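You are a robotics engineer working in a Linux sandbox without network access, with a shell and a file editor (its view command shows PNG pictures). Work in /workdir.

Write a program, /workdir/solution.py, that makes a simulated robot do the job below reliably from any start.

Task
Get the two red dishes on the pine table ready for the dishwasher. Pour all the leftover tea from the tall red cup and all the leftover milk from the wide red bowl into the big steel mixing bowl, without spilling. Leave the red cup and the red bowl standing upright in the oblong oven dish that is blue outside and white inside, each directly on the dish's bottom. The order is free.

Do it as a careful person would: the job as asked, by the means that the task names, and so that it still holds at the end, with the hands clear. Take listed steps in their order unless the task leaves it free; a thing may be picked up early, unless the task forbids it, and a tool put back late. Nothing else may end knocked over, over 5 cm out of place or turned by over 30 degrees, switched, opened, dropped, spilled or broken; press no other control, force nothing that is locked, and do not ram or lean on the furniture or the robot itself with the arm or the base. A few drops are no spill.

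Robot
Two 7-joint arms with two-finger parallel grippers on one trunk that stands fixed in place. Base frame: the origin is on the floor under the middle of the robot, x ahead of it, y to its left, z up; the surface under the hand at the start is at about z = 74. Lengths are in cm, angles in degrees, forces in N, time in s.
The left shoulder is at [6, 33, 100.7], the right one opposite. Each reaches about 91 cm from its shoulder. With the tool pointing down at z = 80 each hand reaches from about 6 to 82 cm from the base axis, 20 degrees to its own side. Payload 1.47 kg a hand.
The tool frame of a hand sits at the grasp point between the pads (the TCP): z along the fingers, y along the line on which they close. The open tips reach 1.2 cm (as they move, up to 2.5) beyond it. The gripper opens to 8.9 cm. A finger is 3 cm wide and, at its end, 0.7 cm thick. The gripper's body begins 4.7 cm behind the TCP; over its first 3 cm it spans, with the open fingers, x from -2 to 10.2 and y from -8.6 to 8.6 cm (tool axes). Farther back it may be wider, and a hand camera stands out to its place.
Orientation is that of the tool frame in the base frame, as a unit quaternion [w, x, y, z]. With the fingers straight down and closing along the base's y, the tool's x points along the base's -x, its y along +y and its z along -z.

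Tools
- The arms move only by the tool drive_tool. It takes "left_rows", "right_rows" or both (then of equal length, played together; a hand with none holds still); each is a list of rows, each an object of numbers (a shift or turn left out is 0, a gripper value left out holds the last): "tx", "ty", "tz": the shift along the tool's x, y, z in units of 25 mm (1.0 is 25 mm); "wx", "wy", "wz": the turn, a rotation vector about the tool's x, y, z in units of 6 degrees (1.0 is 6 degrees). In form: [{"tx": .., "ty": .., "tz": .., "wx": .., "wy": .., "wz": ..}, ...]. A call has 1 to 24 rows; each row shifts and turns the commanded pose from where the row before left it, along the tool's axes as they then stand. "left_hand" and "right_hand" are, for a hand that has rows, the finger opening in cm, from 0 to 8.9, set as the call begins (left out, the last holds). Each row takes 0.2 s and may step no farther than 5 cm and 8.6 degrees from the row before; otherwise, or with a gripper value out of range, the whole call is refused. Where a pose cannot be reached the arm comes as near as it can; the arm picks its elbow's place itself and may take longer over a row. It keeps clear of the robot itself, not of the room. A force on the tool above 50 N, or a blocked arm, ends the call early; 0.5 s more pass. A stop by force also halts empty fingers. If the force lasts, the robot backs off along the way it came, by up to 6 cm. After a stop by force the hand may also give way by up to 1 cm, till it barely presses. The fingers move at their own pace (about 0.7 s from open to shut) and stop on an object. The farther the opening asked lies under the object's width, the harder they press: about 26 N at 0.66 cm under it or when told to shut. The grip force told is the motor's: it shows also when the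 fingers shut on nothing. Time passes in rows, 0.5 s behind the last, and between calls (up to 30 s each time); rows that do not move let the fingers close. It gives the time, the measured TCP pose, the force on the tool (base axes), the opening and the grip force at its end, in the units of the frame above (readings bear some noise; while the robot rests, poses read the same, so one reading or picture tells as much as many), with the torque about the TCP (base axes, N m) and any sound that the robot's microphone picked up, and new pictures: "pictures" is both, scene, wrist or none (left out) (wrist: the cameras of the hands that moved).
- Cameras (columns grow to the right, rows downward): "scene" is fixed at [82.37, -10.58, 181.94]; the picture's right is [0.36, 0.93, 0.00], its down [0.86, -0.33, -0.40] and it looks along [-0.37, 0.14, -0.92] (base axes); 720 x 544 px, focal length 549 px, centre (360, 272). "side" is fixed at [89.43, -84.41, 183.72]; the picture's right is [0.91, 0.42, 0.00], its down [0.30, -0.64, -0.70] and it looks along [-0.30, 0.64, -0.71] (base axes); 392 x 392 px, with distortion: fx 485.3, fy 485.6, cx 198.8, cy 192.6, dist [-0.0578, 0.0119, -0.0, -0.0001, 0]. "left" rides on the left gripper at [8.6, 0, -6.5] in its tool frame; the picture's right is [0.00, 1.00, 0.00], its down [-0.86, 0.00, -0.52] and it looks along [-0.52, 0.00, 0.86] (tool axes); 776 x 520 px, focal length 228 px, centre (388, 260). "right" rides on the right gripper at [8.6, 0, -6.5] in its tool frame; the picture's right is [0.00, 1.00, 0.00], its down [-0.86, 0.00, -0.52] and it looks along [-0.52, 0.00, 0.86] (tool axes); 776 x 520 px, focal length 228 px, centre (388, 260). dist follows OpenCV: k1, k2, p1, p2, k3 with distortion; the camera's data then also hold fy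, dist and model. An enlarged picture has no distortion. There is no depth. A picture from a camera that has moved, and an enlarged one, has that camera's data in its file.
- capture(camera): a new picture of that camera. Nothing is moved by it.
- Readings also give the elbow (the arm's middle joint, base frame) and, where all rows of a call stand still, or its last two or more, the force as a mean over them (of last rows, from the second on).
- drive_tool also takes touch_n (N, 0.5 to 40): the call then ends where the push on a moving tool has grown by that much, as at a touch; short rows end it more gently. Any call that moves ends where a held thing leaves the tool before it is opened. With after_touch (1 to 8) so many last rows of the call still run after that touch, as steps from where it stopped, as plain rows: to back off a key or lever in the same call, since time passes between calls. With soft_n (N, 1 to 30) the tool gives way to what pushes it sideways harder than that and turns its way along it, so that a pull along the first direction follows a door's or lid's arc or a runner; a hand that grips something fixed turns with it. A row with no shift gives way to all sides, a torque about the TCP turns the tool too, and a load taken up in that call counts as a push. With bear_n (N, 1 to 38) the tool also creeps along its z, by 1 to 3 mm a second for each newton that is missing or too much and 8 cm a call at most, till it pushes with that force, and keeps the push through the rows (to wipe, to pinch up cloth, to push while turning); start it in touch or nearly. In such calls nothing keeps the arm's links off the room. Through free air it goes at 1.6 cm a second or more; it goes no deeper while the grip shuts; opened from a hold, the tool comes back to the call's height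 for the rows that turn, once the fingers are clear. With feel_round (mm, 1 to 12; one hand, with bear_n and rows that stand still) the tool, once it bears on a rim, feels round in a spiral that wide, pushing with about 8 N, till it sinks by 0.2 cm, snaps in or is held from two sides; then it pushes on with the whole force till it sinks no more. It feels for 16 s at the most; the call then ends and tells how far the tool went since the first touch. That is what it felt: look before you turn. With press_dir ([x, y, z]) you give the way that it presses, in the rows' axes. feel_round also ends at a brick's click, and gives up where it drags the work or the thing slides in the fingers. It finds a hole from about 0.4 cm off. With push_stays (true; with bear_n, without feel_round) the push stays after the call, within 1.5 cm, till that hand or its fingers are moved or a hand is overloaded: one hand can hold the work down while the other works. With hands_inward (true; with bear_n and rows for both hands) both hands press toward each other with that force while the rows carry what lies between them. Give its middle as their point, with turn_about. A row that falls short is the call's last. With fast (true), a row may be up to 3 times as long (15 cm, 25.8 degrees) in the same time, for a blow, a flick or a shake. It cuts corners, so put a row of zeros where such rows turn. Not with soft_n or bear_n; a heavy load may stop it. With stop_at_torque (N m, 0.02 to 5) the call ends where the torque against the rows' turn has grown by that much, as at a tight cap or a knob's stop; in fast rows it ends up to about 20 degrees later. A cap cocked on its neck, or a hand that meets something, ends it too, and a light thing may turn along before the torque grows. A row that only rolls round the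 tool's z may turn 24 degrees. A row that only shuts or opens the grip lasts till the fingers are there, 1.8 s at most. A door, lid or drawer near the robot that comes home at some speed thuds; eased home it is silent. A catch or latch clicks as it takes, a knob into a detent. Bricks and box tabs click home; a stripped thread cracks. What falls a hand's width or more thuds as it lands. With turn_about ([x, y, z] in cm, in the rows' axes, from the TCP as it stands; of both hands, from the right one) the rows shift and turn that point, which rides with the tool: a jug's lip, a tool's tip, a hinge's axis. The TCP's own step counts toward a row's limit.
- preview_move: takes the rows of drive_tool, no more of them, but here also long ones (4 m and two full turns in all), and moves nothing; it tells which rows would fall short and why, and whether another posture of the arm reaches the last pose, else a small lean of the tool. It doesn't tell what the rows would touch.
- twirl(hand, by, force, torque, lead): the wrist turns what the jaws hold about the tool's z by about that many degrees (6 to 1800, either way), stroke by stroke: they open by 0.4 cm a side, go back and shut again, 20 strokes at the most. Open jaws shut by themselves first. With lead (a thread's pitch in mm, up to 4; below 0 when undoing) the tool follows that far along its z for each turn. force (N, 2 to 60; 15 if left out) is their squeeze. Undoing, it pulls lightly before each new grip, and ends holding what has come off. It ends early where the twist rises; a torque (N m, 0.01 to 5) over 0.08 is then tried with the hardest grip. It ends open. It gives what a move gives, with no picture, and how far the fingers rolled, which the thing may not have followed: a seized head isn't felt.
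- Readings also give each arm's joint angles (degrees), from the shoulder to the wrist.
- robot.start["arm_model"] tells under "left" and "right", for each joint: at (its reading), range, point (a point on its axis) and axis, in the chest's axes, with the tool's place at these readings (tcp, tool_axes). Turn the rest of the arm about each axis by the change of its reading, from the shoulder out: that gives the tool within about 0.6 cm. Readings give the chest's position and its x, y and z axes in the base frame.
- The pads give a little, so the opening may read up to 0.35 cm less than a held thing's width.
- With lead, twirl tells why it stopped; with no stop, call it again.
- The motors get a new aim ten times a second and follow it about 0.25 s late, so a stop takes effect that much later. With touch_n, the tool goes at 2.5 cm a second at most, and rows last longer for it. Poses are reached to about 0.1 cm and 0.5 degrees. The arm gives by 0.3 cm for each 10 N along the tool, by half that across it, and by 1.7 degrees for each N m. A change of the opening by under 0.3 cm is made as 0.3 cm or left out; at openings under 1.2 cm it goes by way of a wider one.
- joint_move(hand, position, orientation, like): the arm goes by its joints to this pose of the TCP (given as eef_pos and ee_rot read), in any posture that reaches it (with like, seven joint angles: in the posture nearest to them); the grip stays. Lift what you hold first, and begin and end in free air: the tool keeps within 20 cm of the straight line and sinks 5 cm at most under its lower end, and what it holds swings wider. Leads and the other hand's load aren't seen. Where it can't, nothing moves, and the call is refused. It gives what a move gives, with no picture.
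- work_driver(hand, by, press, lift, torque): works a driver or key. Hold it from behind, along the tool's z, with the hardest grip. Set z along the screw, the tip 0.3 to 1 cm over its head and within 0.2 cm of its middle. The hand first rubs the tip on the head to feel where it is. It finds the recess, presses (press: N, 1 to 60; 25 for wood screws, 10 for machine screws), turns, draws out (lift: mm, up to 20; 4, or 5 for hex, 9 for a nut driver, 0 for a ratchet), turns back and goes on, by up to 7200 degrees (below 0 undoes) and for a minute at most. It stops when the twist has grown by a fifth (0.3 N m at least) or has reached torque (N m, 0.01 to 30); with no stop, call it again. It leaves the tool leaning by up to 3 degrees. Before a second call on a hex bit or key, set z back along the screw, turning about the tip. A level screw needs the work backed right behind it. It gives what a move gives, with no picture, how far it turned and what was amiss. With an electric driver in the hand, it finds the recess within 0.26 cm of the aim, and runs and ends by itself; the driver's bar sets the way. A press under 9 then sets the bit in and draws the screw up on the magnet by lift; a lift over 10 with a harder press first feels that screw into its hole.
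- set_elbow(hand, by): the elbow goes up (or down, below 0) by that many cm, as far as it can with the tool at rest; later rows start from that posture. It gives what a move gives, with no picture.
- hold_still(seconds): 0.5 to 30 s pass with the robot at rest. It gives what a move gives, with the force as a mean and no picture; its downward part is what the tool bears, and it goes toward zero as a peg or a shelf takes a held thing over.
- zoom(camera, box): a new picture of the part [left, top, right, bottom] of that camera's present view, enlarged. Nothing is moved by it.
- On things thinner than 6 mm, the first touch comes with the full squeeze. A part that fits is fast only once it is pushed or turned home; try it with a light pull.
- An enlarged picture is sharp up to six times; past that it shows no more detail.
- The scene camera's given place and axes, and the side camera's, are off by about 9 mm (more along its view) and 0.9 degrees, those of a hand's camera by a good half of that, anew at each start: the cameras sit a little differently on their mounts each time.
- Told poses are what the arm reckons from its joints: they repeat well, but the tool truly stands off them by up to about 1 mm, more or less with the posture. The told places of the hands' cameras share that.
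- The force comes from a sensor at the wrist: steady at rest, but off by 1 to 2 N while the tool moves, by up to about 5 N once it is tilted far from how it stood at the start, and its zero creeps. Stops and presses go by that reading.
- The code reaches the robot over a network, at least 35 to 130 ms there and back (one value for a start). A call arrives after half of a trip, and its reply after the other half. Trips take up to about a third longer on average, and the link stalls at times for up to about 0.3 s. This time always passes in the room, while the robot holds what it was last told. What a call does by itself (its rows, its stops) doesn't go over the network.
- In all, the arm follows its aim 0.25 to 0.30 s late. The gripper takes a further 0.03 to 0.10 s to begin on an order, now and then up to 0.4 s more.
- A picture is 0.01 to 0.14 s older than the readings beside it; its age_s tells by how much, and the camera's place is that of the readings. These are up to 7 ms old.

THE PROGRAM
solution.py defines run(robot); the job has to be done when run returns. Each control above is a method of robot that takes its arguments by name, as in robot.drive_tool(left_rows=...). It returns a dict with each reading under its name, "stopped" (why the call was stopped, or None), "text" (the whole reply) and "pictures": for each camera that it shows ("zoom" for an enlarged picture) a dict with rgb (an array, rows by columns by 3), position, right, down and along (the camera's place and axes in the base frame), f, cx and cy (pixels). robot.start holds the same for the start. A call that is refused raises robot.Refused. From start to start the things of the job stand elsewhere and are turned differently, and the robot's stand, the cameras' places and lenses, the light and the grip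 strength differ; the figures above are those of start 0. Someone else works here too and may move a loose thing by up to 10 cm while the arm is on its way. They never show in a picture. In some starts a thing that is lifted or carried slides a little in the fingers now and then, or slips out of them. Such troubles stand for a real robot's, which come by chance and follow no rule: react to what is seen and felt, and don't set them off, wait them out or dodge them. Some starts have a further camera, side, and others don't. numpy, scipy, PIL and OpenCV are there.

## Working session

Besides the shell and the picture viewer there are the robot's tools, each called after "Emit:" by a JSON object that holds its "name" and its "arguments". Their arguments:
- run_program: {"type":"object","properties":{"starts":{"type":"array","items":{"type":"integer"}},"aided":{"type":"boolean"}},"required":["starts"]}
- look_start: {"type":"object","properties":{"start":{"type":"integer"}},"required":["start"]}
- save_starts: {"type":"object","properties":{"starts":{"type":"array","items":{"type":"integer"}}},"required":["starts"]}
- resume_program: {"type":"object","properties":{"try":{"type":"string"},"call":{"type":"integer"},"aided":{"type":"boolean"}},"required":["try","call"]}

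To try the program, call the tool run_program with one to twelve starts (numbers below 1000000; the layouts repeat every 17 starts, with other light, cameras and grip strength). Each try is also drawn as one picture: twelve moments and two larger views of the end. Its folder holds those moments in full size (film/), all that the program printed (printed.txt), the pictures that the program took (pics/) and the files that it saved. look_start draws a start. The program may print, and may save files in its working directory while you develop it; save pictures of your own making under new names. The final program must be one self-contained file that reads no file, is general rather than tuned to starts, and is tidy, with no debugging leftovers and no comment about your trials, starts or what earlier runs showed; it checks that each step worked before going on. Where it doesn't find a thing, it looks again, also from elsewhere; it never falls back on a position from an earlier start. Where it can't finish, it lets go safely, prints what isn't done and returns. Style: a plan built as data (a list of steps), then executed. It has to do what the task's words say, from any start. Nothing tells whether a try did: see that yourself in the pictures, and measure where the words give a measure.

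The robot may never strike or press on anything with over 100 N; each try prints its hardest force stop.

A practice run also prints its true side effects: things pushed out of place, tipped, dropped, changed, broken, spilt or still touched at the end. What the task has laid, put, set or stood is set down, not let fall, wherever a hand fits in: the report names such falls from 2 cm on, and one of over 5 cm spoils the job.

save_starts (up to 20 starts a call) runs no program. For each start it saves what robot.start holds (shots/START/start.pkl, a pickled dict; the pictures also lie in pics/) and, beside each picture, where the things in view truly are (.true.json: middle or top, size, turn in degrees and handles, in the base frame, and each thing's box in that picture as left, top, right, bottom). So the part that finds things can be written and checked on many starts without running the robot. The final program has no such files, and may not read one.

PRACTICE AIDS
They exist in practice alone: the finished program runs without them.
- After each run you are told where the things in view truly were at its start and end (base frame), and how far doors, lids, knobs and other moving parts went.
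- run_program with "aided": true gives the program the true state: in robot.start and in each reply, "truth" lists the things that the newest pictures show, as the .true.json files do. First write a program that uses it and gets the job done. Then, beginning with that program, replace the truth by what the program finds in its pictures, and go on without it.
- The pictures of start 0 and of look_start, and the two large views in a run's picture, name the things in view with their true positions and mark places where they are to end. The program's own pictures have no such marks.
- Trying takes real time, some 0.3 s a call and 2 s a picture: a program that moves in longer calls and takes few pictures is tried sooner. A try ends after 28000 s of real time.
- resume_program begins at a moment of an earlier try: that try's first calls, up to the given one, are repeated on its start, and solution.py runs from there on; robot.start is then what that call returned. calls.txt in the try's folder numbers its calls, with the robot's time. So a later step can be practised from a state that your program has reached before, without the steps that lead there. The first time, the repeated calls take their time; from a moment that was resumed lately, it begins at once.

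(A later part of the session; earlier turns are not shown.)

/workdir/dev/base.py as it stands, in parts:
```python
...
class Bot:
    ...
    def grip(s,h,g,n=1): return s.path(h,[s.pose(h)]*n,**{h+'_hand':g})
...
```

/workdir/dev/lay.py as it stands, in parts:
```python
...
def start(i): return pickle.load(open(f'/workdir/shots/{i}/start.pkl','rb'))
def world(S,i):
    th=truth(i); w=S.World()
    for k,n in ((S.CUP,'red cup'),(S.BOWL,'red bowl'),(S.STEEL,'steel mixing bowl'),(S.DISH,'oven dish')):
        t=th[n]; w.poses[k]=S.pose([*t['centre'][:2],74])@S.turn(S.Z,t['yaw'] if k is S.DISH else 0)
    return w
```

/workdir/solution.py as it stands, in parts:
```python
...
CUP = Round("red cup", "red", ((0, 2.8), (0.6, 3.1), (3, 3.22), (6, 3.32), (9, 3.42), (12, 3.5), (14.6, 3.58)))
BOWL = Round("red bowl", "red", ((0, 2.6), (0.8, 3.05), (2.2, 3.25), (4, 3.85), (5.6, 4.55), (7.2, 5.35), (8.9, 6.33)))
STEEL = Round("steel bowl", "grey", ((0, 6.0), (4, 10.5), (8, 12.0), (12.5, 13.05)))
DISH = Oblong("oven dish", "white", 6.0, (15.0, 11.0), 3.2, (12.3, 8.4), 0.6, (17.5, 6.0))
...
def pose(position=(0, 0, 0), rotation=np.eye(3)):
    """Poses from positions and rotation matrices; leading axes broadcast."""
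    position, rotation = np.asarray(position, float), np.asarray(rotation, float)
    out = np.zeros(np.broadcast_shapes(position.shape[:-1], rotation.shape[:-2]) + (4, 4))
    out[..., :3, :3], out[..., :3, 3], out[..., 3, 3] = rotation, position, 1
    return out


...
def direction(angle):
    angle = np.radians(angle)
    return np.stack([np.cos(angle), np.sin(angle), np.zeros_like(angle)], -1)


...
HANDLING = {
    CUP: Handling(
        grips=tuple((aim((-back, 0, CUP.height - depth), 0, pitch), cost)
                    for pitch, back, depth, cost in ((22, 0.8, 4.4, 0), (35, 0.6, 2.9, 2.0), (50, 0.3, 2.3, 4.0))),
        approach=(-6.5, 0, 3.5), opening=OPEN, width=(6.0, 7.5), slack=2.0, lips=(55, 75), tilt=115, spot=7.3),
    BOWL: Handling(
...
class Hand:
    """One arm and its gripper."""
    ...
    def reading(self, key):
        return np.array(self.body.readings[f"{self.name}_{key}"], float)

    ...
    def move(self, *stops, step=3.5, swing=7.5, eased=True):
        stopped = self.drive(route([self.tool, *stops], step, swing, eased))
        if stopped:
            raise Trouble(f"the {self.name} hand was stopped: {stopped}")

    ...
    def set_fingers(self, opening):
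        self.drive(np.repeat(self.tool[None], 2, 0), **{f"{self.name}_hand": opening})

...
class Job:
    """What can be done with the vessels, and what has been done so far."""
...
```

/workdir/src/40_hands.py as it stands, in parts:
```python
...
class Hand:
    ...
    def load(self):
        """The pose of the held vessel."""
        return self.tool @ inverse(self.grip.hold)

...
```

```bash
cd /workdir && cat src/50_job.py dev/tail.py dev/s.py
```

```text
# ---------------------------------------------------------------- the job

class Job:
    """What can be done with the vessels, and what has been done so far."""

    def __init__(self, robot):
        self.body, self.world = Body(robot), World()
        self.hands = [Hand(self.body, name) for name in ("left", "right")]
        self.eyes = Eyes(self.body, self.hands, self.world)
        self.emptied, self.setbacks, self.checked = set(), Counter(), False
        self.eyes.begin()

    def holder(self, vessel):
        return next((hand for hand in self.hands if hand.grip and hand.grip.vessel is vessel), None)

    def others(self, vessel):
        return [thing for thing in self.world.poses if thing is not vessel]

    def is_taken(self, vessel):
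        return bool(self.holder(vessel)) or self.is_stood(vessel)

    def is_poured(self, vessel):
        return vessel in self.emptied

    def is_stood(self, vessel):
        return self.is_poured(vessel) and self.world.in_dish(vessel)

    def is_clear(self, _):
        return self.checked and all(hand.parked for hand in self.hands)

    def free_end(self, vessel):
        """The shoulder toward which the dish is best left free, while another vessel is still to come."""
        for other in HANDLING:
            if other is not vessel and other in self.world.poses and not self.is_stood(other):
                foot = self.world.poses[other][:3, 3]
                return min((hand.arm.shoulder for hand in self.hands), key=lambda shoulder: length(shoulder - foot))
        return None

    def hover(self, vessel):
        """Bring a hand over the vessel, ready for the best grip. Tells the hand, the vessel's frame and the hold."""
        plans = [(hand, plan_job(hand.arm, vessel, self.world, not self.is_poured(vessel), self.free_end(vessel)))
                 for hand in self.hands]
        picks = sorted(((hand, plan[k]) for hand, plan in plans for k in range(len(plan))), key=lambda pick: pick[1].cost)
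        for hand, pick in in_turn(picks, self.setbacks[vessel] // 2):
            for other in self.hands:
                if other is not hand:
                    other.park()
            at = pose(self.world.poses[vessel][:3, 3], (pick.path[-1] @ inverse(pick.hold))[:3, :3])
            with suppress(Trouble):
                hand.swing_to(pick.path[0], pick.before)
                if hand.reaches([*approach_stops(vessel, at, pick.hold), pick.path[-1]]):
                    hand.set_fingers(HANDLING[vessel].opening)
                    return hand, at, pick.hold
        raise Trouble(f"no arm has a clear way to the {vessel.name}")

    def take(self, vessel):
        """Close in on the vessel, looking again at each stop, grip it and lift it."""
        self.checked = False
        needed = [vessel, DISH] + [STEEL] * (not self.is_poured(vessel))
        self.eyes.search(needed)
        planned = dict(self.world.poses)
        hand, at, hold = self.hover(vessel)
        self.eyes.look(self.others(vessel))
        for stop in (1, 2):
            if self.eyes.look([vessel], hand.name):
                raise Trouble(f"the {hand.name} hand doesn't see the {vessel.name}")
            if moved := self.world.moved(planned, 2.5):
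                raise Trouble(f"the {moved[0].name} has been moved")
            at[:3, 3] = self.world.poses[vessel][:3, 3]
            stops = approach_stops(vessel, at, hold)
            hand.way_out = list(stops[stop - 1::-1])
            hand.move(*stops[stop - 1:stop + 1], step=2.5)
        there, support = self.eyes.sight(vessel, next(self.eyes.pictures([hand.name])))
        if support < GLIMPSED or apart(there, self.world.poses[vessel])[0] > 1.2:
            raise Trouble(f"the {vessel.name} isn't where the fingers would close")
        hand.set_fingers(0)
        hand.grip, hand.way_out = Grip(vessel, hold, hold, at), []
        del self.world.poses[vessel]
        hand.feel_grip()
        hand.bring(at_height(at, TRAVEL), step=2.5)
        self.check_grip(hand)

    def check_grip(self, hand):
        """A full vessel goes on only in a good grip; an empty one is as safe on its way to the dish as back."""
        self.eyes.inspect(hand)
        vessel = hand.grip.vessel
        least, most = HANDLING[vessel].width
        if not self.is_poured(vessel) and (hand.grip.loose or not least <= hand.gap <= most):
            raise Trouble(f"the {vessel.name} has slid in the fingers")

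    def carry_over(self, hand, target, plan):
        """Carry the vessel over the target, anew if that has been moved. Tells the vessel's poses from there on."""
        vessel = hand.grip.vessel
        for _ in range(4):
            planned = dict(self.world.poses)
            path = next((path for path in plan().path if hand.reaches(path)), None)
            if path is None:
                raise Trouble(f"the {hand.name} arm has no clear way to the {target.name}")
            path = path @ inverse(hand.grip.hold)
            hand.bring(path[0], step=3.0)
            if target in self.eyes.look(self.others(vessel)):
                self.eyes.search([target])
            self.check_grip(hand)
            if not self.world.moved(planned, 1.5):
                return path
        raise Trouble(f"the {target.name} doesn't stay in one place")

    def pour(self, vessel):
        """Tip the vessel over the steel bowl till its whole wall slopes down to the lip, and let it drain."""
        hand = self.holder(vessel)

        def plan():
            pours = plan_pours(hand.arm, vessel, self.world, hand.now()).best(12)
            return pours[plan_places(hand.arm, vessel, self.world, pours, self.free_end(vessel)).best(12, each=1).origin]

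        path = self.carry_over(hand, STEEL, plan)
        try:
            for stage in (path[1:5], path[5:9], path[9:], path[-1:]):
                hand.bring(*stage, step=2.0, swing=3.0, eased=False)
                self.eyes.inspect(hand)
            self.body.call("hold_still", seconds=3)
            self.eyes.inspect(hand)
            if lean(hand.load) < HANDLING[vessel].tilt - 8:
                raise Trouble(f"the {vessel.name} wasn't tipped far enough")
            self.emptied.add(vessel)
        finally:
            if hand.grip:
                hand.bring(*path[lean(path) < lean(hand.load) + 1][::-1], step=2.5, swing=6.0, eased=False)
        self.eyes.inspect(hand)

    def set_down(self, hand, spot):
        """Lower the vessel till it is felt and seen to rest at the spot's height, then let go and withdraw."""
        grip = hand.grip
        for _ in range(3):
            above, below = (at_height(spot, spot[2, 3] + rise) @ grip.hold for rise in (1.2, -1.2))
            touched = hand.tool[2, 3] > above[2, 3] and hand.drive(route([hand.tool, above], 2.0, 5.0), touch_n=6)
            touched = touched or hand.drive(route([hand.tool, below], 0.12), touch_n=3)
            with suppress(Trouble):
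                self.eyes.inspect(hand)
            if touched and abs(hand.load[2, 3] - spot[2, 3]) < 0.9:
                break
        else:
            raise Trouble(f"the {grip.vessel.name} didn't come to rest")
        at = upright(hand.load)
        hand.grip, hand.way_out = None, list(approach_stops(grip.vessel, at, grip.hold)[1::-1])
        self.world.stand(grip.vessel, at)
        hand.set_fingers(HANDLING[grip.vessel].opening)
        hand.withdraw()

    def stand(self, vessel):
        """Stand the vessel on the dish's bottom."""
        hand = self.holder(vessel)
        path = self.carry_over(hand, DISH, lambda: plan_places(
            hand.arm, vessel, self.world, hand.now(), self.free_end(vessel)).best(12))
        self.set_down(hand, path[-1])
        self.eyes.search(self.eyes.look([vessel], hand.name))
        if not self.world.in_dish(vessel):
            raise Trouble(f"the {vessel.name} doesn't stand on the dish's bottom")

    def clear(self, _):
        """Take the hands away and see where everything stands."""
        for hand in self.hands:
            hand.park()
        self.checked = True
        self.eyes.search([DISH, *filter(self.is_poured, HANDLING)])

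    def put_back(self, hand):
        """Set the held vessel down where it stood, or on the nearest free spot."""
        grip, span = hand.grip, np.arange(-8, 9, 2)
        with suppress(Trouble):
            self.eyes.inspect(hand)
        shifts = grid(span, span, [0])
        crowded = np.maximum(grip.vessel.radius + 1 - room(grip.origin[:3, 3] + shifts, self.world, None), 0)
        spot = pose(shifts[np.argmin(length(shifts) + 10 * crowded)]) @ grip.origin
        if length((hand.load - spot)[:2, 3]) > 1.5:
            hand.bring(at_height(upright(hand.load), TRAVEL), at_height(spot, TRAVEL), step=2.5)
        self.set_down(hand, spot)

    def let_go(self):
        """Get both hands empty and into free air."""
        for hand, _ in product(self.hands, range(3)):
            try:
                if hand.grip:
                    self.body.call("hold_still", seconds=1)
                    hand.feel_grip()
                    self.put_back(hand)
                hand.withdraw()
            except Trouble as trouble:
                print(f"while letting go: {trouble}")


def in_turn(items, first):
    """All the items, beginning further on."""
    return [items[(first + k) % len(items)] for k in range(len(items))]


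# ---------------------------------------------------------------- the plan

@dataclass(frozen=True)
class Step:
    words: str
    do: Callable
    is_done: Callable
    vessel: Round = None


PLAN = [
    Step("take the red bowl", Job.take, Job.is_taken, BOWL),
    Step("pour the milk into the steel bowl", Job.pour, Job.is_poured, BOWL),
    Step("stand the red bowl in the oven dish", Job.stand, Job.is_stood, BOWL),
    Step("take the red cup", Job.take, Job.is_taken, CUP),
    Step("pour the tea into the steel bowl", Job.pour, Job.is_poured, CUP),
    Step("stand the red cup in the oven dish", Job.stand, Job.is_stood, CUP),
    Step("take the hands away and check the end", Job.clear, Job.is_clear),
]
SETBACKS = 8  # so many times the work on one vessel may go wrong before it is given up


def run(robot):
    """Always do the first step that isn't done, so that whatever comes undone is done again."""
    job = Job(robot)

    def open_steps():
        return [step for step in PLAN if not step.is_done(job, step.vessel)]

    try:
        while step := next((step for step in open_steps() if job.setbacks[step.vessel] < SETBACKS), None):
            try:
                step.do(job, step.vessel)
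            except Trouble as trouble:
                print(f"{step.words}: {trouble}")
                job.setbacks[step.vessel] += 1
                job.let_go()
                if any(hand.grip for hand in job.hands):
                    break
    finally:
        job.let_go()
        print("not done: " + "; ".join(step.words for step in open_steps()) if open_steps() else "all done")


# ---- dev logging
_run=run
def run(robot):
    import pickle,time
    np.set_printoptions(suppress=True,linewidth=200,precision=1)
    NAMES={CUP:'red cup',BOWL:'red bowl',STEEL:'steel mixing bowl',DISH:'oven dish'}
    f=open('log.txt','w'); J=[]; last={}
    def log(*a): print('%.1f'%(J[0].body.readings['time_s'] if J else 0),*a,file=f,flush=True)
    def T(): return {t['name']:t for t in J[0].body.readings.get('truth',[])}
    oi=Job.__init__
    def init(self,robot):
        ob=Eyes.begin; Eyes.begin=lambda s:None; oi(self,robot); Eyes.begin=ob; J.append(self); self.eyes.begin(); log('clutter',np.array(self.world.clutter).tolist())
    Job.__init__=init
    oc=Body.call
    def call(self,c,**k):
        try: r=oc(self,c,**k)
        except Trouble as e: log('REFUSED',e); raise
        if c=='preview_move':
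            if 'fall short' in r['text']: log('PREVIEW',r['text'][:200])
        elif c!='capture':
            for h in J[0].hands:
                if h.name+'_rows' in k or k.get('hand')==h.name:
                    log(c[:5],h.name[0],h.tool[:3,3],'F',h.reading('wrist_force'),'gap',h.gap,(r['stopped'] or '')[:130], h.reading('joint angles').round() if c=='joint_move' else '')
        for l in r.get('text','').split('\n'):
            if 'sound' in l or 'heard' in l: log('SOUND',l)
        for n,t in T().items():
            th=[k for k in NAMES if NAMES[k]==n]
            if th and J[0].holder(th[0]): last.pop(n,None); continue
            if n in last and length(np.subtract(t['centre'],last[n]))>.6: log('TRUEMOVE',n,last[n],t['centre'],t['tilt'],t['yaw'])
            last[n]=t['centre']
        return r
    Body.call=call
    os_=Eyes.sight
    def sight(self,thing,pic):
        at,s=os_(self,thing,pic); t=T().get(NAMES[thing]); cam=[n for n,c in self.cameras.items() if c is pic.camera][0]
        log('  see',cam,thing.name,'%.2f'%s,at[:2,3],'err',at[:2,3]-t['centre'][:2] if t else '')
        return at,s
    Eyes.sight=sight
    of=Picture.find_held
    def fh(self,v,tool,hold):
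        H,s=of(self,v,tool,hold); P=tool@inverse(H); t=T().get(NAMES[v])
        log('  held',v.name,'%.2f'%s,'slid',(H-J[0].holder(v).grip.first_hold)[:3,3],'lean %.0f z %.1f'%(lean(P),P[2,3]),*(('err',carry(P,np.array([[0,0,v.height/2]]))[0]-t['centre'],t['tilt']) if t else ()))
        return H,s
    Picture.find_held=fh
    op=globals()['plan_job']
    def pj(arm,v,*a):
        o=op(arm,v,*a); log('plan',arm.name,v.name,o.cost[:4],'pitch %.0f'%(lean(o.path[0,-1])-90) if len(o) else ''); return o
    globals()['plan_job']=pj
    _run(robot)
import sys,re,numpy as np
for d in sys.argv[1:]:
    L=open(d+'/log.txt').read().split('\n'); ev=[]; worst={}; sl={}; plans=[]; lows=[]
    for l in L:
        if any(k in l for k in('TRUEMOVE','REFUSED','PREVIEW','SOUND')) or ('drive' in l or 'joint' in l) and re.search(r'gap [-\d.]+ [a-z]',l) and 'changed by as much' not in l: ev.append(l[:200])
        m=re.match(r'\S+ +see (\w+) (\w+ \w+) ([-\d.]+) \[.*?\] err \[(.*?)\]',l)
        if m:
            e=np.hypot(*map(float,m[4].split())); s=float(m[3]); k=('F' if m[1] in('scene','side') else 'W')+m[2].split()[-1][0]+m[2][0]
            if s>=.45: worst[k]=max(worst.get(k,0),e)
            if k[0]=='W' and s<.5: lows.append(f'{l.split()[0]}:{k}{s}')
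        m=re.match(r'(\S+) +held red (\w+) ([\d.]+) slid \[(.*?)\].*err \[(.*?)\]',l)
        if m:
            sl.setdefault(m[2],[]).append(float(m[4].split()[2])); worst['H'+m[2][0]]=max(worst.get('H'+m[2][0],0),np.linalg.norm(list(map(float,m[5].split()))))
            if float(m[3])<.45: lows.append(f'{m[1]}:H{m[3]}')
        m=re.match(r'\S+ plan (\w)\w+ red (\w+) \[ *([\d.]*).*\] *(pitch \d+)?',l)
        if m: plans.append(f"{m[2][0]}{m[1]}{m[3] or '-'}"+('' if (m[4] or '61')[-2:] in('22','61','62') else m[4]))
    print(d[5:],' '.join(plans),'|',' '.join(f'{k}{v:.1f}' for k,v in sorted(worst.items())),'| slid',{k:(min(v),max(v)) for k,v in sl.items()},'low',lows)
    for e in ev: print('      ',e)
```

```bash
cd /workdir && (for f in src/*.py; do cat $f; done; cat dev/tail.py) > solution.py && python -m pyflakes solution.py 2>&1 | head; python --version; nproc
```

```text
python3.13: No module named pyflakes
Python 3.13.15
2
```

Emit:
{"name": "run_program", "arguments": {"starts": [21,22,23,24,25,26,27,28,29,30,31,32], "aided": true}}

```text
start 21: the program ran to its end; ended at 168 s after 88 calls; force stops 0; side effects: none; picture: runs/011_start21/film.png
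truly, at the start (base frame, cm): red cup middle [55.3, -42.8, 81.3], turned -134.0 degrees; steel mixing bowl middle [70.0, -19.7, 80.2], turned 180.0 degrees; oven dish middle [36.9, 1.1, 77.0], turned -76.0 degrees; red bowl middle [63.5, 3.1, 78.5], turned 102.0 degrees
truly, at the end (base frame, cm): red cup middle [38.0, -5.9, 81.9], turned -84.0 degrees; steel mixing bowl middle [70.0, -19.7, 80.2], turned 180.0 degrees; oven dish middle [36.9, 1.1, 77.0], turned -76.0 degrees; red bowl middle [37.7, 7.3, 79.1], turned 108.0 degrees
all done

start 22: the program ran to its end; ended at 175 s after 92 calls; force stops 0; side effects: none; picture: runs/011_start22/film.png
truly, at the start (base frame, cm): red cup middle [64.6, -40.9, 81.3], turned -50.0 degrees; steel mixing bowl middle [70.0, -18.4, 80.2], turned 180.0 degrees; oven dish middle [27.9, 0.6, 77.0], turned 92.0 degrees; red bowl middle [56.7, 7.9, 78.5], turned -175.0 degrees
truly, at the end (base frame, cm): red cup middle [30.5, -6.9, 81.9], turned 24.0 degrees; steel mixing bowl middle [70.0, -18.4, 80.2], turned 180.0 degrees; oven dish middle [27.9, 0.6, 77.0], turned 92.0 degrees; red bowl middle [27.4, 7.0, 79.1], turned -148.0 degrees
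all done

start 23: the program ran to its end; ended at 178 s after 85 calls; force stops 0; side effects: none; picture: runs/011_start23/film.png
truly, at the start (base frame, cm): red cup middle [58.7, -26.8, 81.3], turned -173.0 degrees; steel mixing bowl middle [69.3, -6.6, 80.2], turned -7.0 degrees; oven dish middle [30.5, -4.4, 77.0], turned -90.0 degrees; red bowl middle [46.9, 23.8, 78.5], turned -44.0 degrees
truly, at the end (base frame, cm): red cup middle [32.6, -11.9, 81.9], turned -97.0 degrees; steel mixing bowl middle [69.3, -6.6, 80.2], turned -7.0 degrees; oven dish middle [30.5, -4.4, 77.0], turned -90.0 degrees; red bowl middle [30.2, 2.1, 79.1], turned -8.0 degrees
all done

start 24: the program ran to its end; ended at 170 s after 88 calls; force stops 0; side effects: none; picture: runs/011_start24/film.png
truly, at the start (base frame, cm): red cup middle [50.1, -16.7, 81.3], turned -104.0 degrees; steel mixing bowl middle [77.4, -23.9, 80.2], turned -106.0 degrees; oven dish middle [32.1, -8.5, 77.0], turned 88.0 degrees; red bowl middle [62.7, 5.9, 78.5], turned 178.0 degrees
truly, at the end (base frame, cm): red cup middle [34.2, -16.2, 81.9], turned -69.0 degrees; steel mixing bowl middle [77.4, -23.9, 80.2], turned -106.0 degrees; oven dish middle [32.1, -8.5, 77.0], turned 88.0 degrees; red bowl middle [32.2, -2.2, 79.1], turned -134.0 degrees
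all done

start 25: the program ran to its end; ended at 191 s after 86 calls; force stops 0; side effects: none; picture: runs/011_start25/film.png
truly, at the start (base frame, cm): red cup middle [32.3, -17.7, 81.3], turned -41.0 degrees; steel mixing bowl middle [81.1, -20.8, 80.2], turned -178.0 degrees; oven dish middle [34.1, 15.3, 77.0], turned 103.0 degrees; red bowl middle [66.0, 20.7, 78.5], turned -4.0 degrees
truly, at the end (base frame, cm): red cup middle [38.0, 8.8, 81.9], turned -21.0 degrees; steel mixing bowl middle [81.1, -20.8, 80.2], turned -178.0 degrees; oven dish middle [34.1, 15.3, 77.0], turned 103.0 degrees; red bowl middle [32.1, 21.6, 79.1], turned 59.0 degrees
all done

start 26: the program ran to its end; ended at 175 s after 87 calls; force stops 0; side effects: none; picture: runs/011_start26/film.png
truly, at the start (base frame, cm): red cup middle [39.1, -38.7, 81.3], turned 150.0 degrees; steel mixing bowl middle [78.4, -20.8, 80.2], turned 173.0 degrees; oven dish middle [44.9, -15.6, 77.0], turned 1.0 degrees; red bowl middle [44.6, 16.1, 78.5], turned 87.0 degrees
truly, at the end (base frame, cm): red cup middle [37.1, -18.3, 81.9], turned 176.0 degrees; steel mixing bowl middle [78.4, -20.8, 80.2], turned 173.0 degrees; oven dish middle [44.9, -15.6, 77.0], turned 1.0 degrees; red bowl middle [51.0, -13.0, 79.1], turned 78.0 degrees
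all done

start 27: the program ran to its end; ended at 167 s after 86 calls; force stops 0; side effects: none; picture: runs/011_start27/film.png
truly, at the start (base frame, cm): red cup middle [56.5, -43.2, 81.3], turned 173.0 degrees; steel mixing bowl middle [77.6, -18.4, 80.2], turned -89.0 degrees; oven dish middle [35.5, -16.0, 77.0], turned -90.0 degrees; red bowl middle [56.1, -3.6, 78.5], turned -176.0 degrees
truly, at the end (base frame, cm): red cup middle [37.6, -23.7, 81.9], turned -118.0 degrees; steel mixing bowl middle [77.6, -18.4, 80.2], turned -89.0 degrees; oven dish middle [35.5, -16.0, 77.0], turned -90.0 degrees; red bowl middle [35.4, -9.9, 79.1], turned -117.0 degrees
all done

start 28: the program ran to its end; ended at 163 s after 89 calls; force stops 0; side effects: none; picture: runs/011_start28/film.png
truly, at the start (base frame, cm): red cup middle [75.7, -33.2, 81.3], turned 110.0 degrees; steel mixing bowl middle [81.3, -11.7, 80.2], turned 4.0 degrees; oven dish middle [43.2, -4.4, 77.0], turned -82.0 degrees; red bowl middle [64.4, 29.0, 78.5], turned 118.0 degrees
truly, at the end (base frame, cm): red cup middle [43.9, -11.6, 81.9], turned 174.0 degrees; steel mixing bowl middle [81.3, -11.7, 80.2], turned 4.0 degrees; oven dish middle [43.2, -4.4, 77.0], turned -82.0 degrees; red bowl middle [41.8, 1.7, 79.1], turned 85.0 degrees
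all done

start 29: the program ran to its end; ended at 181 s after 84 calls; force stops 0; side effects: none; picture: runs/011_start29/film.png
truly, at the start (base frame, cm): red cup middle [38.1, -43.0, 81.3], turned -78.0 degrees; steel mixing bowl middle [73.8, -21.3, 80.2], turned 9.0 degrees; oven dish middle [30.5, -16.3, 77.0], turned -90.0 degrees; red bowl middle [47.4, 13.4, 78.5], turned -14.0 degrees; sponge middle [65.5, 17.7, 75.6]
truly, at the end (base frame, cm): red cup middle [32.3, -23.9, 81.9], turned -15.0 degrees; steel mixing bowl middle [73.8, -21.3, 80.2], turned 9.0 degrees; oven dish middle [30.5, -16.3, 77.0], turned -90.0 degrees; red bowl middle [29.7, -10.2, 79.1], turned 35.0 degrees
all done

start 30: the program ran to its end; ended at 174 s after 88 calls; force stops 0; side effects: none; picture: runs/011_start30/film.png
truly, at the start (base frame, cm): red cup middle [57.6, -36.5, 81.3], turned -119.0 degrees; steel mixing bowl middle [76.2, -11.1, 80.2], turned -92.0 degrees; oven dish middle [30.5, -6.8, 77.0], turned -90.0 degrees; red bowl middle [56.1, 13.0, 78.5], turned 133.0 degrees
truly, at the end (base frame, cm): red cup middle [32.5, -13.8, 81.9], turned -39.0 degrees; steel mixing bowl middle [76.2, -11.1, 80.2], turned -92.0 degrees; oven dish middle [30.5, -6.8, 77.0], turned -90.0 degrees; red bowl middle [29.7, -0.8, 79.1], turned 177.0 degrees
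all done

start 31: the program ran to its end; ended at 179 s after 94 calls; force stops 0; side effects: none; picture: runs/011_start31/film.png
truly, at the start (base frame, cm): red cup middle [68.8, -34.4, 81.3], turned -150.0 degrees; steel mixing bowl middle [80.4, -13.2, 80.2], turned -86.0 degrees; oven dish middle [34.4, -27.1, 77.0], turned 74.0 degrees; red bowl middle [47.9, 25.1, 78.5], turned 165.0 degrees
truly, at the end (base frame, cm): red cup middle [34.2, -35.4, 81.9], turned -131.0 degrees; steel mixing bowl middle [80.4, -13.2, 80.2], turned -86.0 degrees; oven dish middle [34.4, -27.1, 77.0], turned 74.0 degrees; red bowl middle [35.4, -21.4, 79.1], turned -176.0 degrees
all done

start 32: the program ran to its end; ended at 181 s after 97 calls; force stops 0; side effects: none; picture: runs/011_start32/film.png
truly, at the start (base frame, cm): red cup middle [49.0, -30.3, 81.3], turned -64.0 degrees; steel mixing bowl middle [66.5, -9.1, 80.2], turned 87.0 degrees; oven dish middle [29.5, -12.7, 77.0], turned 83.0 degrees; red bowl middle [65.5, 15.5, 78.5], turned 91.0 degrees
truly, at the end (base frame, cm): red cup middle [27.4, -20.4, 81.9], turned -124.0 degrees; steel mixing bowl middle [66.5, -9.1, 80.2], turned 87.0 degrees; oven dish middle [29.5, -12.7, 77.0], turned 83.0 degrees; red bowl middle [30.4, -6.1, 79.1], turned 112.0 degrees
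all done
```

```bash
cd /workdir && python dev/s.py runs/011_start* | cut -c1-260; for s in $(seq 0 36); do python - <<EOF
import pickle
d=pickle.load(open('shots/$s/start.pkl','rb')); print($s, sorted(d['pictures']), end='; ')
EOF
done
```

```text
011_start21 bl4.8 br3.7 cl- cr3.4 | Fbr0.6 Fbs1.0 Fcr0.7 Fdo1.0 Hb0.5 Hc0.3 Wbr1.0 Wcr0.4 | slid {'bowl': (0.5, 1.8), 'cup': (-0.3, -0.0)} low []
011_start22 bl4.8 br3.4 cl- cr3.5 | Fbr1.0 Fbs0.9 Fcr0.7 Fdo1.0 Hb0.4 Hc0.2 Wbr0.7 Wcr0.2 | slid {'bowl': (0.2, 2.0), 'cup': (-0.7, -0.3)} low []
011_start23 bl3.8 br3.4 cl5.4 cr3.9 | Fbr0.7 Fbs0.7 Fcr0.7 Fdo0.3 Hb0.4 Hc0.1 Wbr0.4 Wcr0.1 | slid {'bowl': (0.2, 0.9), 'cup': (-0.1, 0.1)} low []
011_start24 bl- br3.3 cl9.3 cr4.5 | Fbr0.2 Fbs0.4 Fcr0.2 Fdo0.5 Hb0.5 Hc0.2 Wbr0.9 Wcr0.2 | slid {'bowl': (0.2, 0.4), 'cup': (-0.0, 0.1)} low ['37.0:Wbr0.45']
011_start25 bl- br3.8 cl15.1 cr4.4 | Fbr0.2 Fbs0.3 Fcr0.2 Fdo0.3 Hb0.3 Hc0.2 Wbr0.3 Wcr0.2 | slid {'bowl': (0.4, 1.2), 'cup': (-0.7, -0.0)} low []
011_start26 bl- br3.6 cl9.7 cr5.2 | Fbr0.4 Fbs0.9 Fcr0.8 Fdo0.4 Hb0.6 Hc0.3 Wbr1.2 Wcr0.2 | slid {'bowl': (0.3, 0.6), 'cup': (0.0, 0.1)} low []
011_start27 bl8.1 br3.7 cl- cr4.2 | Fbr0.3 Fbs0.5 Fcr0.8 Fdo0.6 Hb0.4 Hc0.2 Wbr0.4 Wcr0.2 | slid {'bowl': (0.1, 0.4), 'cup': (0.1, 0.2)} low []
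011_start28 bl7.3 br7.7 cl- cr3.1 | Fbr0.5 Fbs0.4 Fcr0.7 Fdo0.4 Hb0.4 Hc0.3 Wbr0.5 Wcr0.4 | slid {'bowl': (0.1, 0.5), 'cup': (0.0, 0.1)} low ['32.1:Wbr0.49']
011_start29 bl7. br3.5 cl8.4pitch 35 cr5.6 | Fbr0.2 Fbs0.5 Fcr0.9 Fdo0.7 Hb0.4 Hc0.2 Wbr0.3 Wcr0.2 | slid {'bowl': (0.0, 0.3), 'cup': (-0.1, -0.0)} low []
011_start30 bl4.9 br3.3 cl9.5pitch 35 cr4.1 | Fbr0.5 Fbs0.4 Fcr0.8 Fdo0.8 Hb0.4 Hc0.2 Wbr0.2 Wcr0.3 | slid {'bowl': (0.2, 0.3), 'cup': (-0.2, -0.0)} low []
011_start31 bl7.2 br3.5 cl- cr5.3 | Fbr0.5 Fbs0.8 Fcr0.8 Fdo0.8 Hb0.4 Hc0.2 Wbr1.0 Wcr0.3 | slid {'bowl': (0.3, 0.6), 'cup': (-0.1, -0.0)} low []
011_start32 bl3.9 br3.9 cl5.1pitch 35 cr5.1 | Fbr1.1 Fbs1.0 Fcr0.5 Fdo0.1 Hb0.4 Hc0.8 Wbr0.6 Wcr0.1 Wdo0.2 | slid {'bowl': (0.3, 0.4), 'cup': (-0.2, -0.0)} low ['155.6:Wdo0.09', '155.6:Wdo0.37']
0 ['left', 'right', 'scene', 'side']; 1 ['left', 'right', 'scene', 'side']; 2 ['left', 'right', 'scene', 'side']; 3 ['left', 'right', 'scene', 'side']; 4 ['left', 'right', 'scene', 'side']; 5 ['left', 'right', 'scene', 'side']; 6 ['left', 'right', 'scene', 'side']; 7 ['left', 'right', 'scene', 'side']; 8 ['left', 'right', 'scene', 'side']; 9 ['left', 'right', 'scene', 'side']; 10 ['left', 'right', 'scene', 'side']; 11 ['left', 'right', 'scene', 'side']; 12 ['left', 'right', 'scene', 'side']; 13 ['left', 'right', 'scene', 'side']; 14 ['left', 'right', 'scene', 'side']; 15 ['left', 'right', 'scene', 'side']; 16 ['left', 'right', 'scene', 'side']; 17 ['left', 'right', 'scene', 'side']; 18 ['left', 'right', 'scene', 'side']; 19 ['left', 'right', 'scene', 'side']; 20 ['left', 'right', 'scene', 'side']; 21 ['left', 'right', 'scene', 'side']; 22 ['left', 'right', 'scene', 'side']; 23 ['left', 'right', 'scene', 'side']; 24 ['left', 'right', 'scene', 'side']; 25 ['left', 'right', 'scene',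 'side']; 26 ['left', 'right', 'scene', 'side']; 27 ['left', 'right', 'scene', 'side']; 28 ['left', 'right', 'scene', 'side']; 29 ['left', 'right', 'scene', 'side']; 30 ['left', 'right', 'scene', 'side']; 31 ['left', 'right', 'scene', 'side']; 32 ['left', 'right', 'scene', 'side']; 33 ['left', 'right', 'scene', 'side']; 34 ['left', 'right', 'scene', 'side']; 35 ['left', 'right', 'scene', 'side']; 36 ['left', 'right', 'scene', 'side']; 
```

View /workdir/runs/011_start31/film.png

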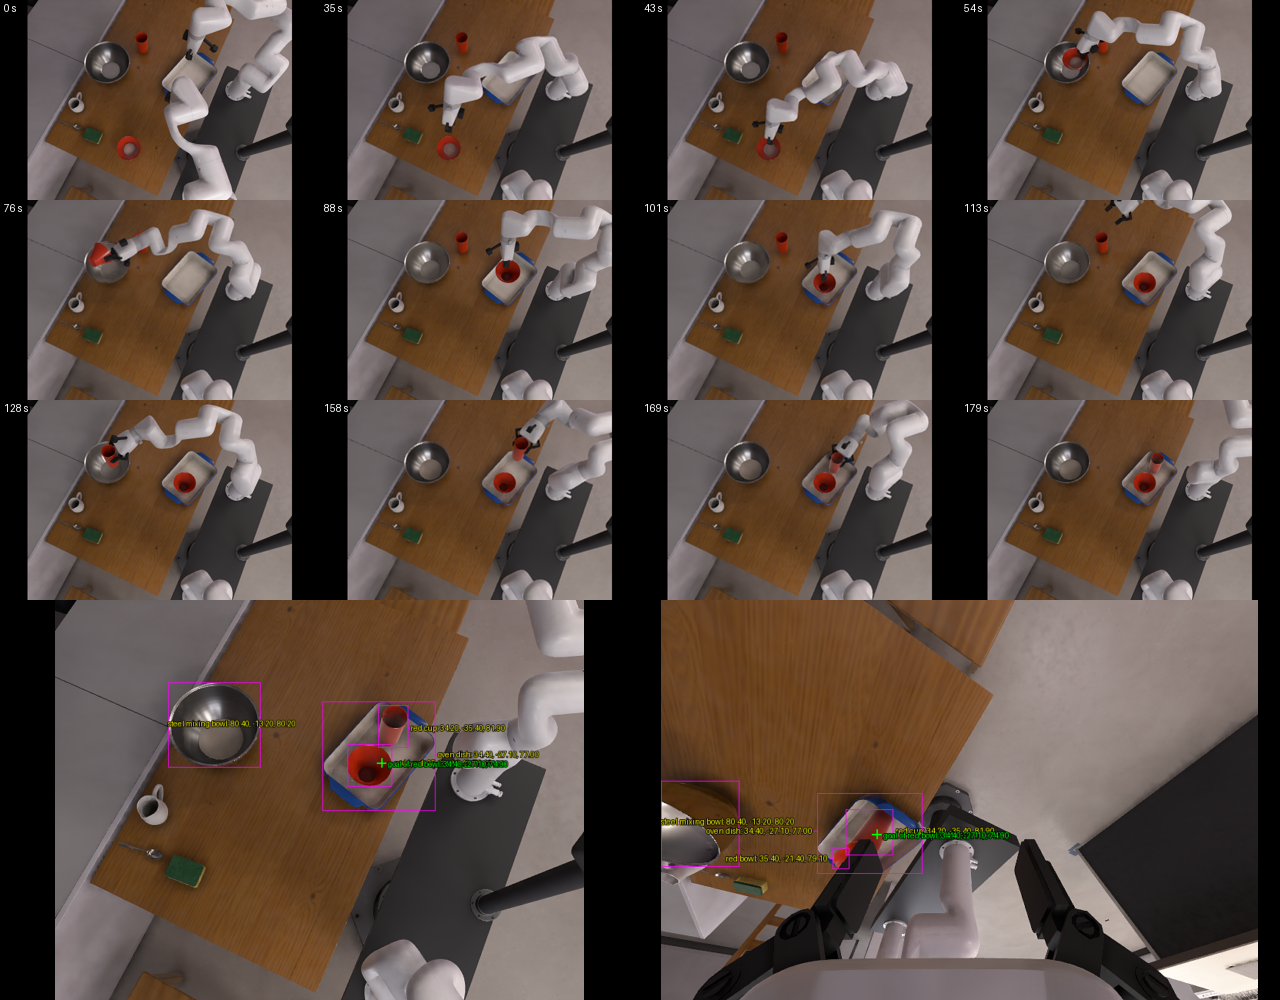

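```bash
cd /workdir && awk '$1>140' runs/011_start32/log.txt | cut -c1-170; grep -h "gap 0\." runs/01[01]_start*/log.txt | sed 's/.*gap \([0-9.]*\).*/\1/' | sort -n | uniq -c | tr '\n' ' '
```

```text
140.1 drive l [ 64.8 -10.8  96.4] F [ 0.5 -0.7 -0.6] gap 6.97  
140.1   held red cup 0.91 slid [ 0.1 -0.1 -0.1] lean 115 z 101.1 err [-0.5  0.4 -0. ] 114
143.9   held red cup 0.90 slid [ 0.1 -0.1 -0.2] lean 115 z 101.1 err [-0.6  0.5 -0. ] 114
149.5 drive l [ 60.9  -9.7 100.3] F [ 0.5 -0.3 -0.4] gap 6.97  
151.1 drive l [ 61.6  -8.7 102.5] F [ 0.6 -0.9 -0.3] gap 6.97  
151.1   held red cup 0.91 slid [ 0.   0.  -0.2] lean 2 z 90.9 err [-0.2  0.6  0. ] 8
155.6 drive l [ 29.2 -19.8 102.5] F [ 0.4  0.  -0.6] gap 6.97  
155.6   see scene steel bowl 0.74 [66.9 -9.1] err [ 0.4 -0. ]
155.6   see scene oven dish 0.40 [ 29.5 -12.7] err [0. 0.]
155.6   see scene red bowl 0.36 [30.  -5.8] err [-0.4  0.3]
155.6   see side oven dish 0.30 [ 29.7 -12.6] err [0.2 0.1]
155.6   see side red bowl 0.00 [30.6 -6.1] err [0.2 0. ]
155.6   see scene oven dish 0.40 [ 29.6 -12.6] err [0.1 0.1]
155.6   see side oven dish 0.30 [ 29.6 -12.7] err [0.1 0. ]
155.6   see left oven dish 0.09 [ 29.5 -12.7] err [0. 0.]
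155.6   see right oven dish 0.37 [ 29.3 -12.9] err [-0.2 -0.2]
155.6   see scene oven dish 0.40 [ 29.6 -12.6] err [0.1 0.1]
155.6   see side oven dish 0.30 [ 29.6 -12.7] err [0.1 0. ]
159.6 joint r [ 37.5 -38.6 112.7] F [-0.3  0.2  0.1] gap 8.87  [-10. -29.  -0. 118.  -0.  91.  -0.]
159.6   see right oven dish 0.55 [ 29.3 -12.7] err [-0.2 -0. ]
162.4 joint r [ 26.6 -68.5 112.7] F [-0.2 -0.2  0. ] gap 8.87  [-60. -12.   0. 104.   0.  88.   0.]
162.4   held red cup 0.89 slid [ 0.1  0.  -0.2] lean 0 z 90.9 err [0.5 0.2 0. ] 6
169.3 drive l [ 29.  -19.6  87.4] F [ 0.6 -0.3 -0.3] gap 6.97  
172.2 drive l [ 29.  -19.7  86.4] F [ 0.4 -0.7  0.6] gap 6.97 stopped in row 12 (left hand): the force on the tool changed by as much as was asked; the commanded pose now
172.2   held red cup 0.91 slid [ 0.1  0.  -0.2] lean 1 z 74.9 err [0.5 0.3 0.1] 5
173.5 drive l [ 29.  -19.7  86.4] F [ 0.4 -0.5 -0.1] gap 8.84  
176.9 drive l [ 34.4 -15.8 103. ] F [ 0.5 -0.4  0. ] gap 8.84  
176.9   see left red cup 0.83 [ 27.3 -20.5] err [-0.1 -0.1]
180.4 joint l [ 26.4  68.6 112.7] F [ 0.2 -0.1  0. ] gap 8.84  [-59. -12.  -1. 103.  -0.  89.   0.]
180.4   see scene oven dish 0.78 [ 29.5 -12.7] err [-0.  0.]
180.4   see scene red cup 0.88 [ 26.9 -20.6] err [-0.5 -0.2]
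180.4   see scene red bowl 0.62 [30.7 -6.1] err [0.3 0. ]
180.4   see side red bowl 0.00 [30.6 -6.1] err [0.2 0. ]
     22 0.48      13 0.49      14 0.51       1 0.52      17 0.53       5 0.54      12 0.55      34 0.56       5 0.57      69 0.59      65 0.6      54 0.61 
```

View /workdir/runs/011_start32/film.png

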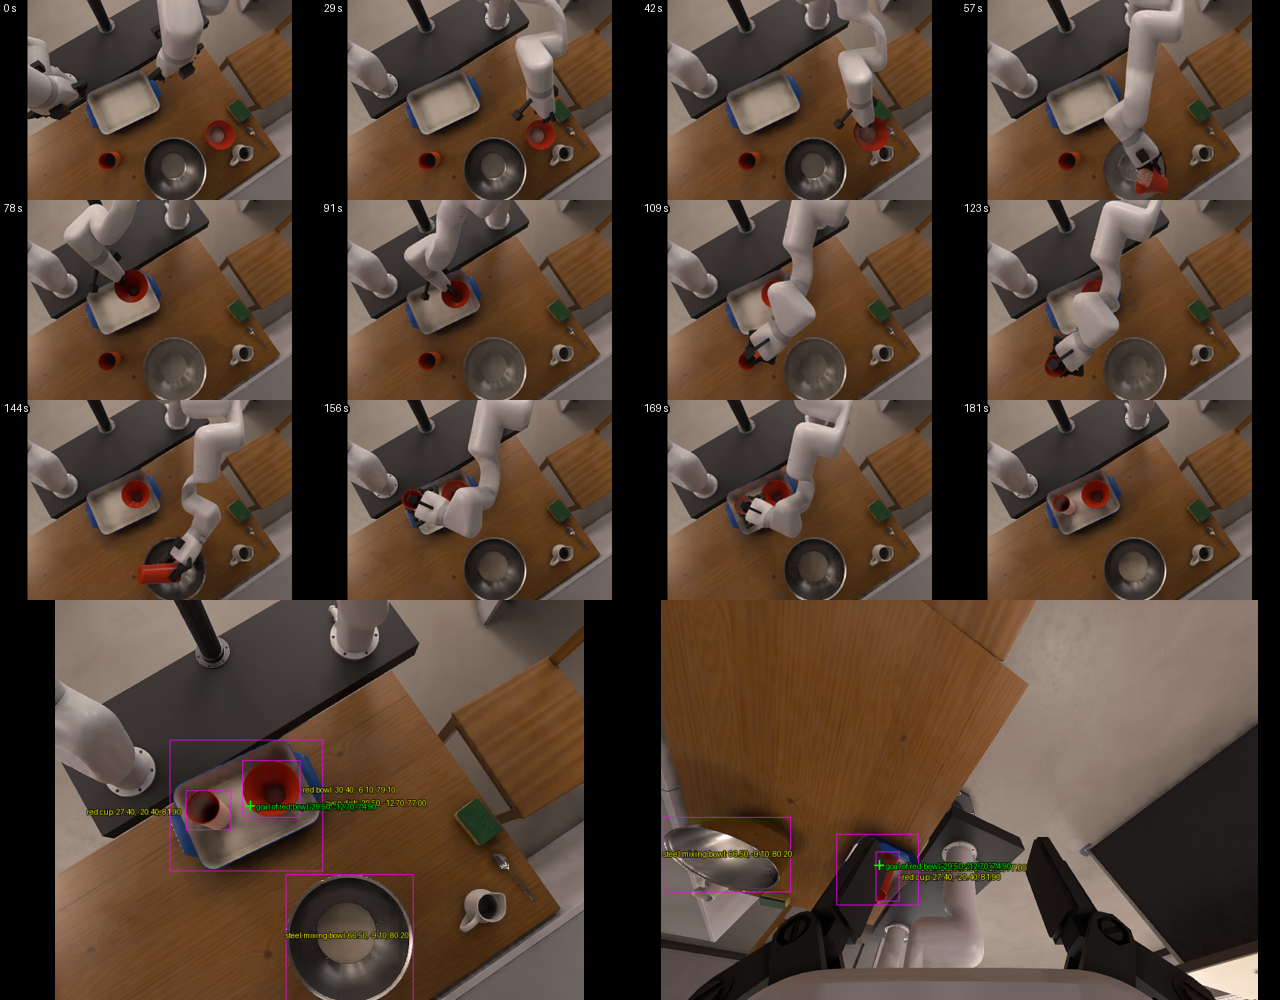

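```bash
cd /workdir && cat > dev/mkfault.py <<'EOF'
"""usage: mkfault.py START:fault,fault ...  -> solution.py with dev tail and injected faults"""
import sys,pickle,glob
table={}
for a in sys.argv[1:]:
    s,f=a.split(':'); d=pickle.load(open(f'shots/{s}/start.pkl','rb'))
    table[tuple(round(float(x),0) for x in list(d['right_eef_pos'])+list(d['left_eef_pos']))]=f.split(',')
src='\n\n'.join(open(f).read().rstrip('\n')+'\n' for f in sorted(glob.glob('src/*.py')))
open('solution.py','w').write(src+open('dev/tail.py').read()+f'\nFAULTS={table!r}\n'+open('dev/fault.py').read())
EOF
cat > dev/fault.py <<'EOF'
_run2=run
def run(robot):
    me=np.r_[robot.start['right_eef_pos'],robot.start['left_eef_pos']]
    F=set(min(FAULTS.items(),key=lambda kv:np.abs(np.array(kv[0])-me).sum())[1]) if FAULTS else set()
    print('faults',sorted(F)); rng=np.random.default_rng(int(abs(me.sum())*100))
    N={CUP:'cup',BOWL:'bowl',STEEL:'steel',DISH:'dish'}
    def once(n):
        if n in F: F.remove(n); return True
    def ghost(job,th):
        job.world.poses[th]=pose(9.5*direction(np.array(rng.uniform(0,360))))@job.world.poses[th]
    if once('noside'): del robot.start['pictures']['side']
    oh=Job.hover
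    def hover(self,v):
        if once('ghost'+N[v]): ghost(self,v)
        return oh(self,v)
    Job.hover=hover
    oc=Job.carry_over
    def carry_over(self,hand,target,plan):
        if once('ghost'+N[target]+N[hand.grip.vessel]): ghost(self,target)
        return oc(self,hand,target,plan)
    Job.carry_over=carry_over
    ob=Hand.bring
    def bring(self,*p,**k):
        if once('slip'+N[self.grip.vessel]):
            g,self.grip=self.grip,None
            self.move(pose((0,0,1.5))@self.tool); self.set_fingers(HANDLING[g.vessel].opening)
            self.move(pose((0,0,9))@self.tool); self.set_fingers(0); print('empty gap',self.gap,self.reading('grasp_force')); self.grip=g
        return ob(self,*p,**k)
    Hand.bring=bring
    ocl=Job.clear
    def clear(self,_):
        for v in HANDLING:
            if once('retake'+N[v]): self.emptied.discard(v); return
        return ocl(self,_)
    Job.clear=clear
    _run2(robot)
EOF
python dev/mkfault.py 2:slipbowl,slipcup 4:ghostbowl,ghostcup 5:ghoststeelbowl,ghostdishbowl,ghoststeelcup,ghostdishcup 32:noside 11:noside,ghostbowl,ghostcup 6:retakecup 7:retakebowl 17:noside,slipbowl,slipcup,ghostdishcup && grep -c . solution.py; grep -h "held red cup\|drive" runs/009_start1/log.txt | awk '$1>95 && $1<135' | cut -c1-150
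```

```text
1058
102.1 drive r [ 38.3 -31.9 103. ] F [-0.2  0.3  0. ] gap 8.89  
105.6 drive r [ 38.7 -31.8  87.7] F [-0.1  0.1  0.1] gap 8.89  
107.7 drive r [ 37.  -25.7  84.2] F [-0.3  0.   0.1] gap 8.89  
109.4 drive r [ 37.  -25.7  84.2] F [0.  0.1 0.1] gap 6.93  
112.3 drive r [ 37.1 -25.5 101.2] F [-0.3  0.1 -1.6] gap 7.04  
112.3   held red cup 0.84 slid [ 0.  -0.   3.8] lean 1 z 87.2 err [-0.1 -0.1  0.1] 2
114.1   held red cup 0.83 slid [ 0.  -0.   3.8] lean 1 z 87.2 err [-0.  -0.1  0.1] 2
119.8 drive r [ 37.  -25.5  89.2] F [-0.3  0.  -1.5] gap 7.04  
122.7 drive r [ 37.  -25.6  88.2] F [-0.4  0.3  0.3] gap 7.04 stopped in row 12 (right hand): the force on the tool changed by as much as was asked; t
122.7   held red cup 0.82 slid [ 0.  -0.   3.8] lean 0 z 74.1 err [-0.1 -0.1  0. ] 2
124.2 drive r [ 37.  -25.6  88.2] F [-0.3  0.3  0.2] gap 8.89  
127.4 drive r [ 38.7 -31.9 103. ] F [-0.3  0.2 -0.2] gap 8.89  
```

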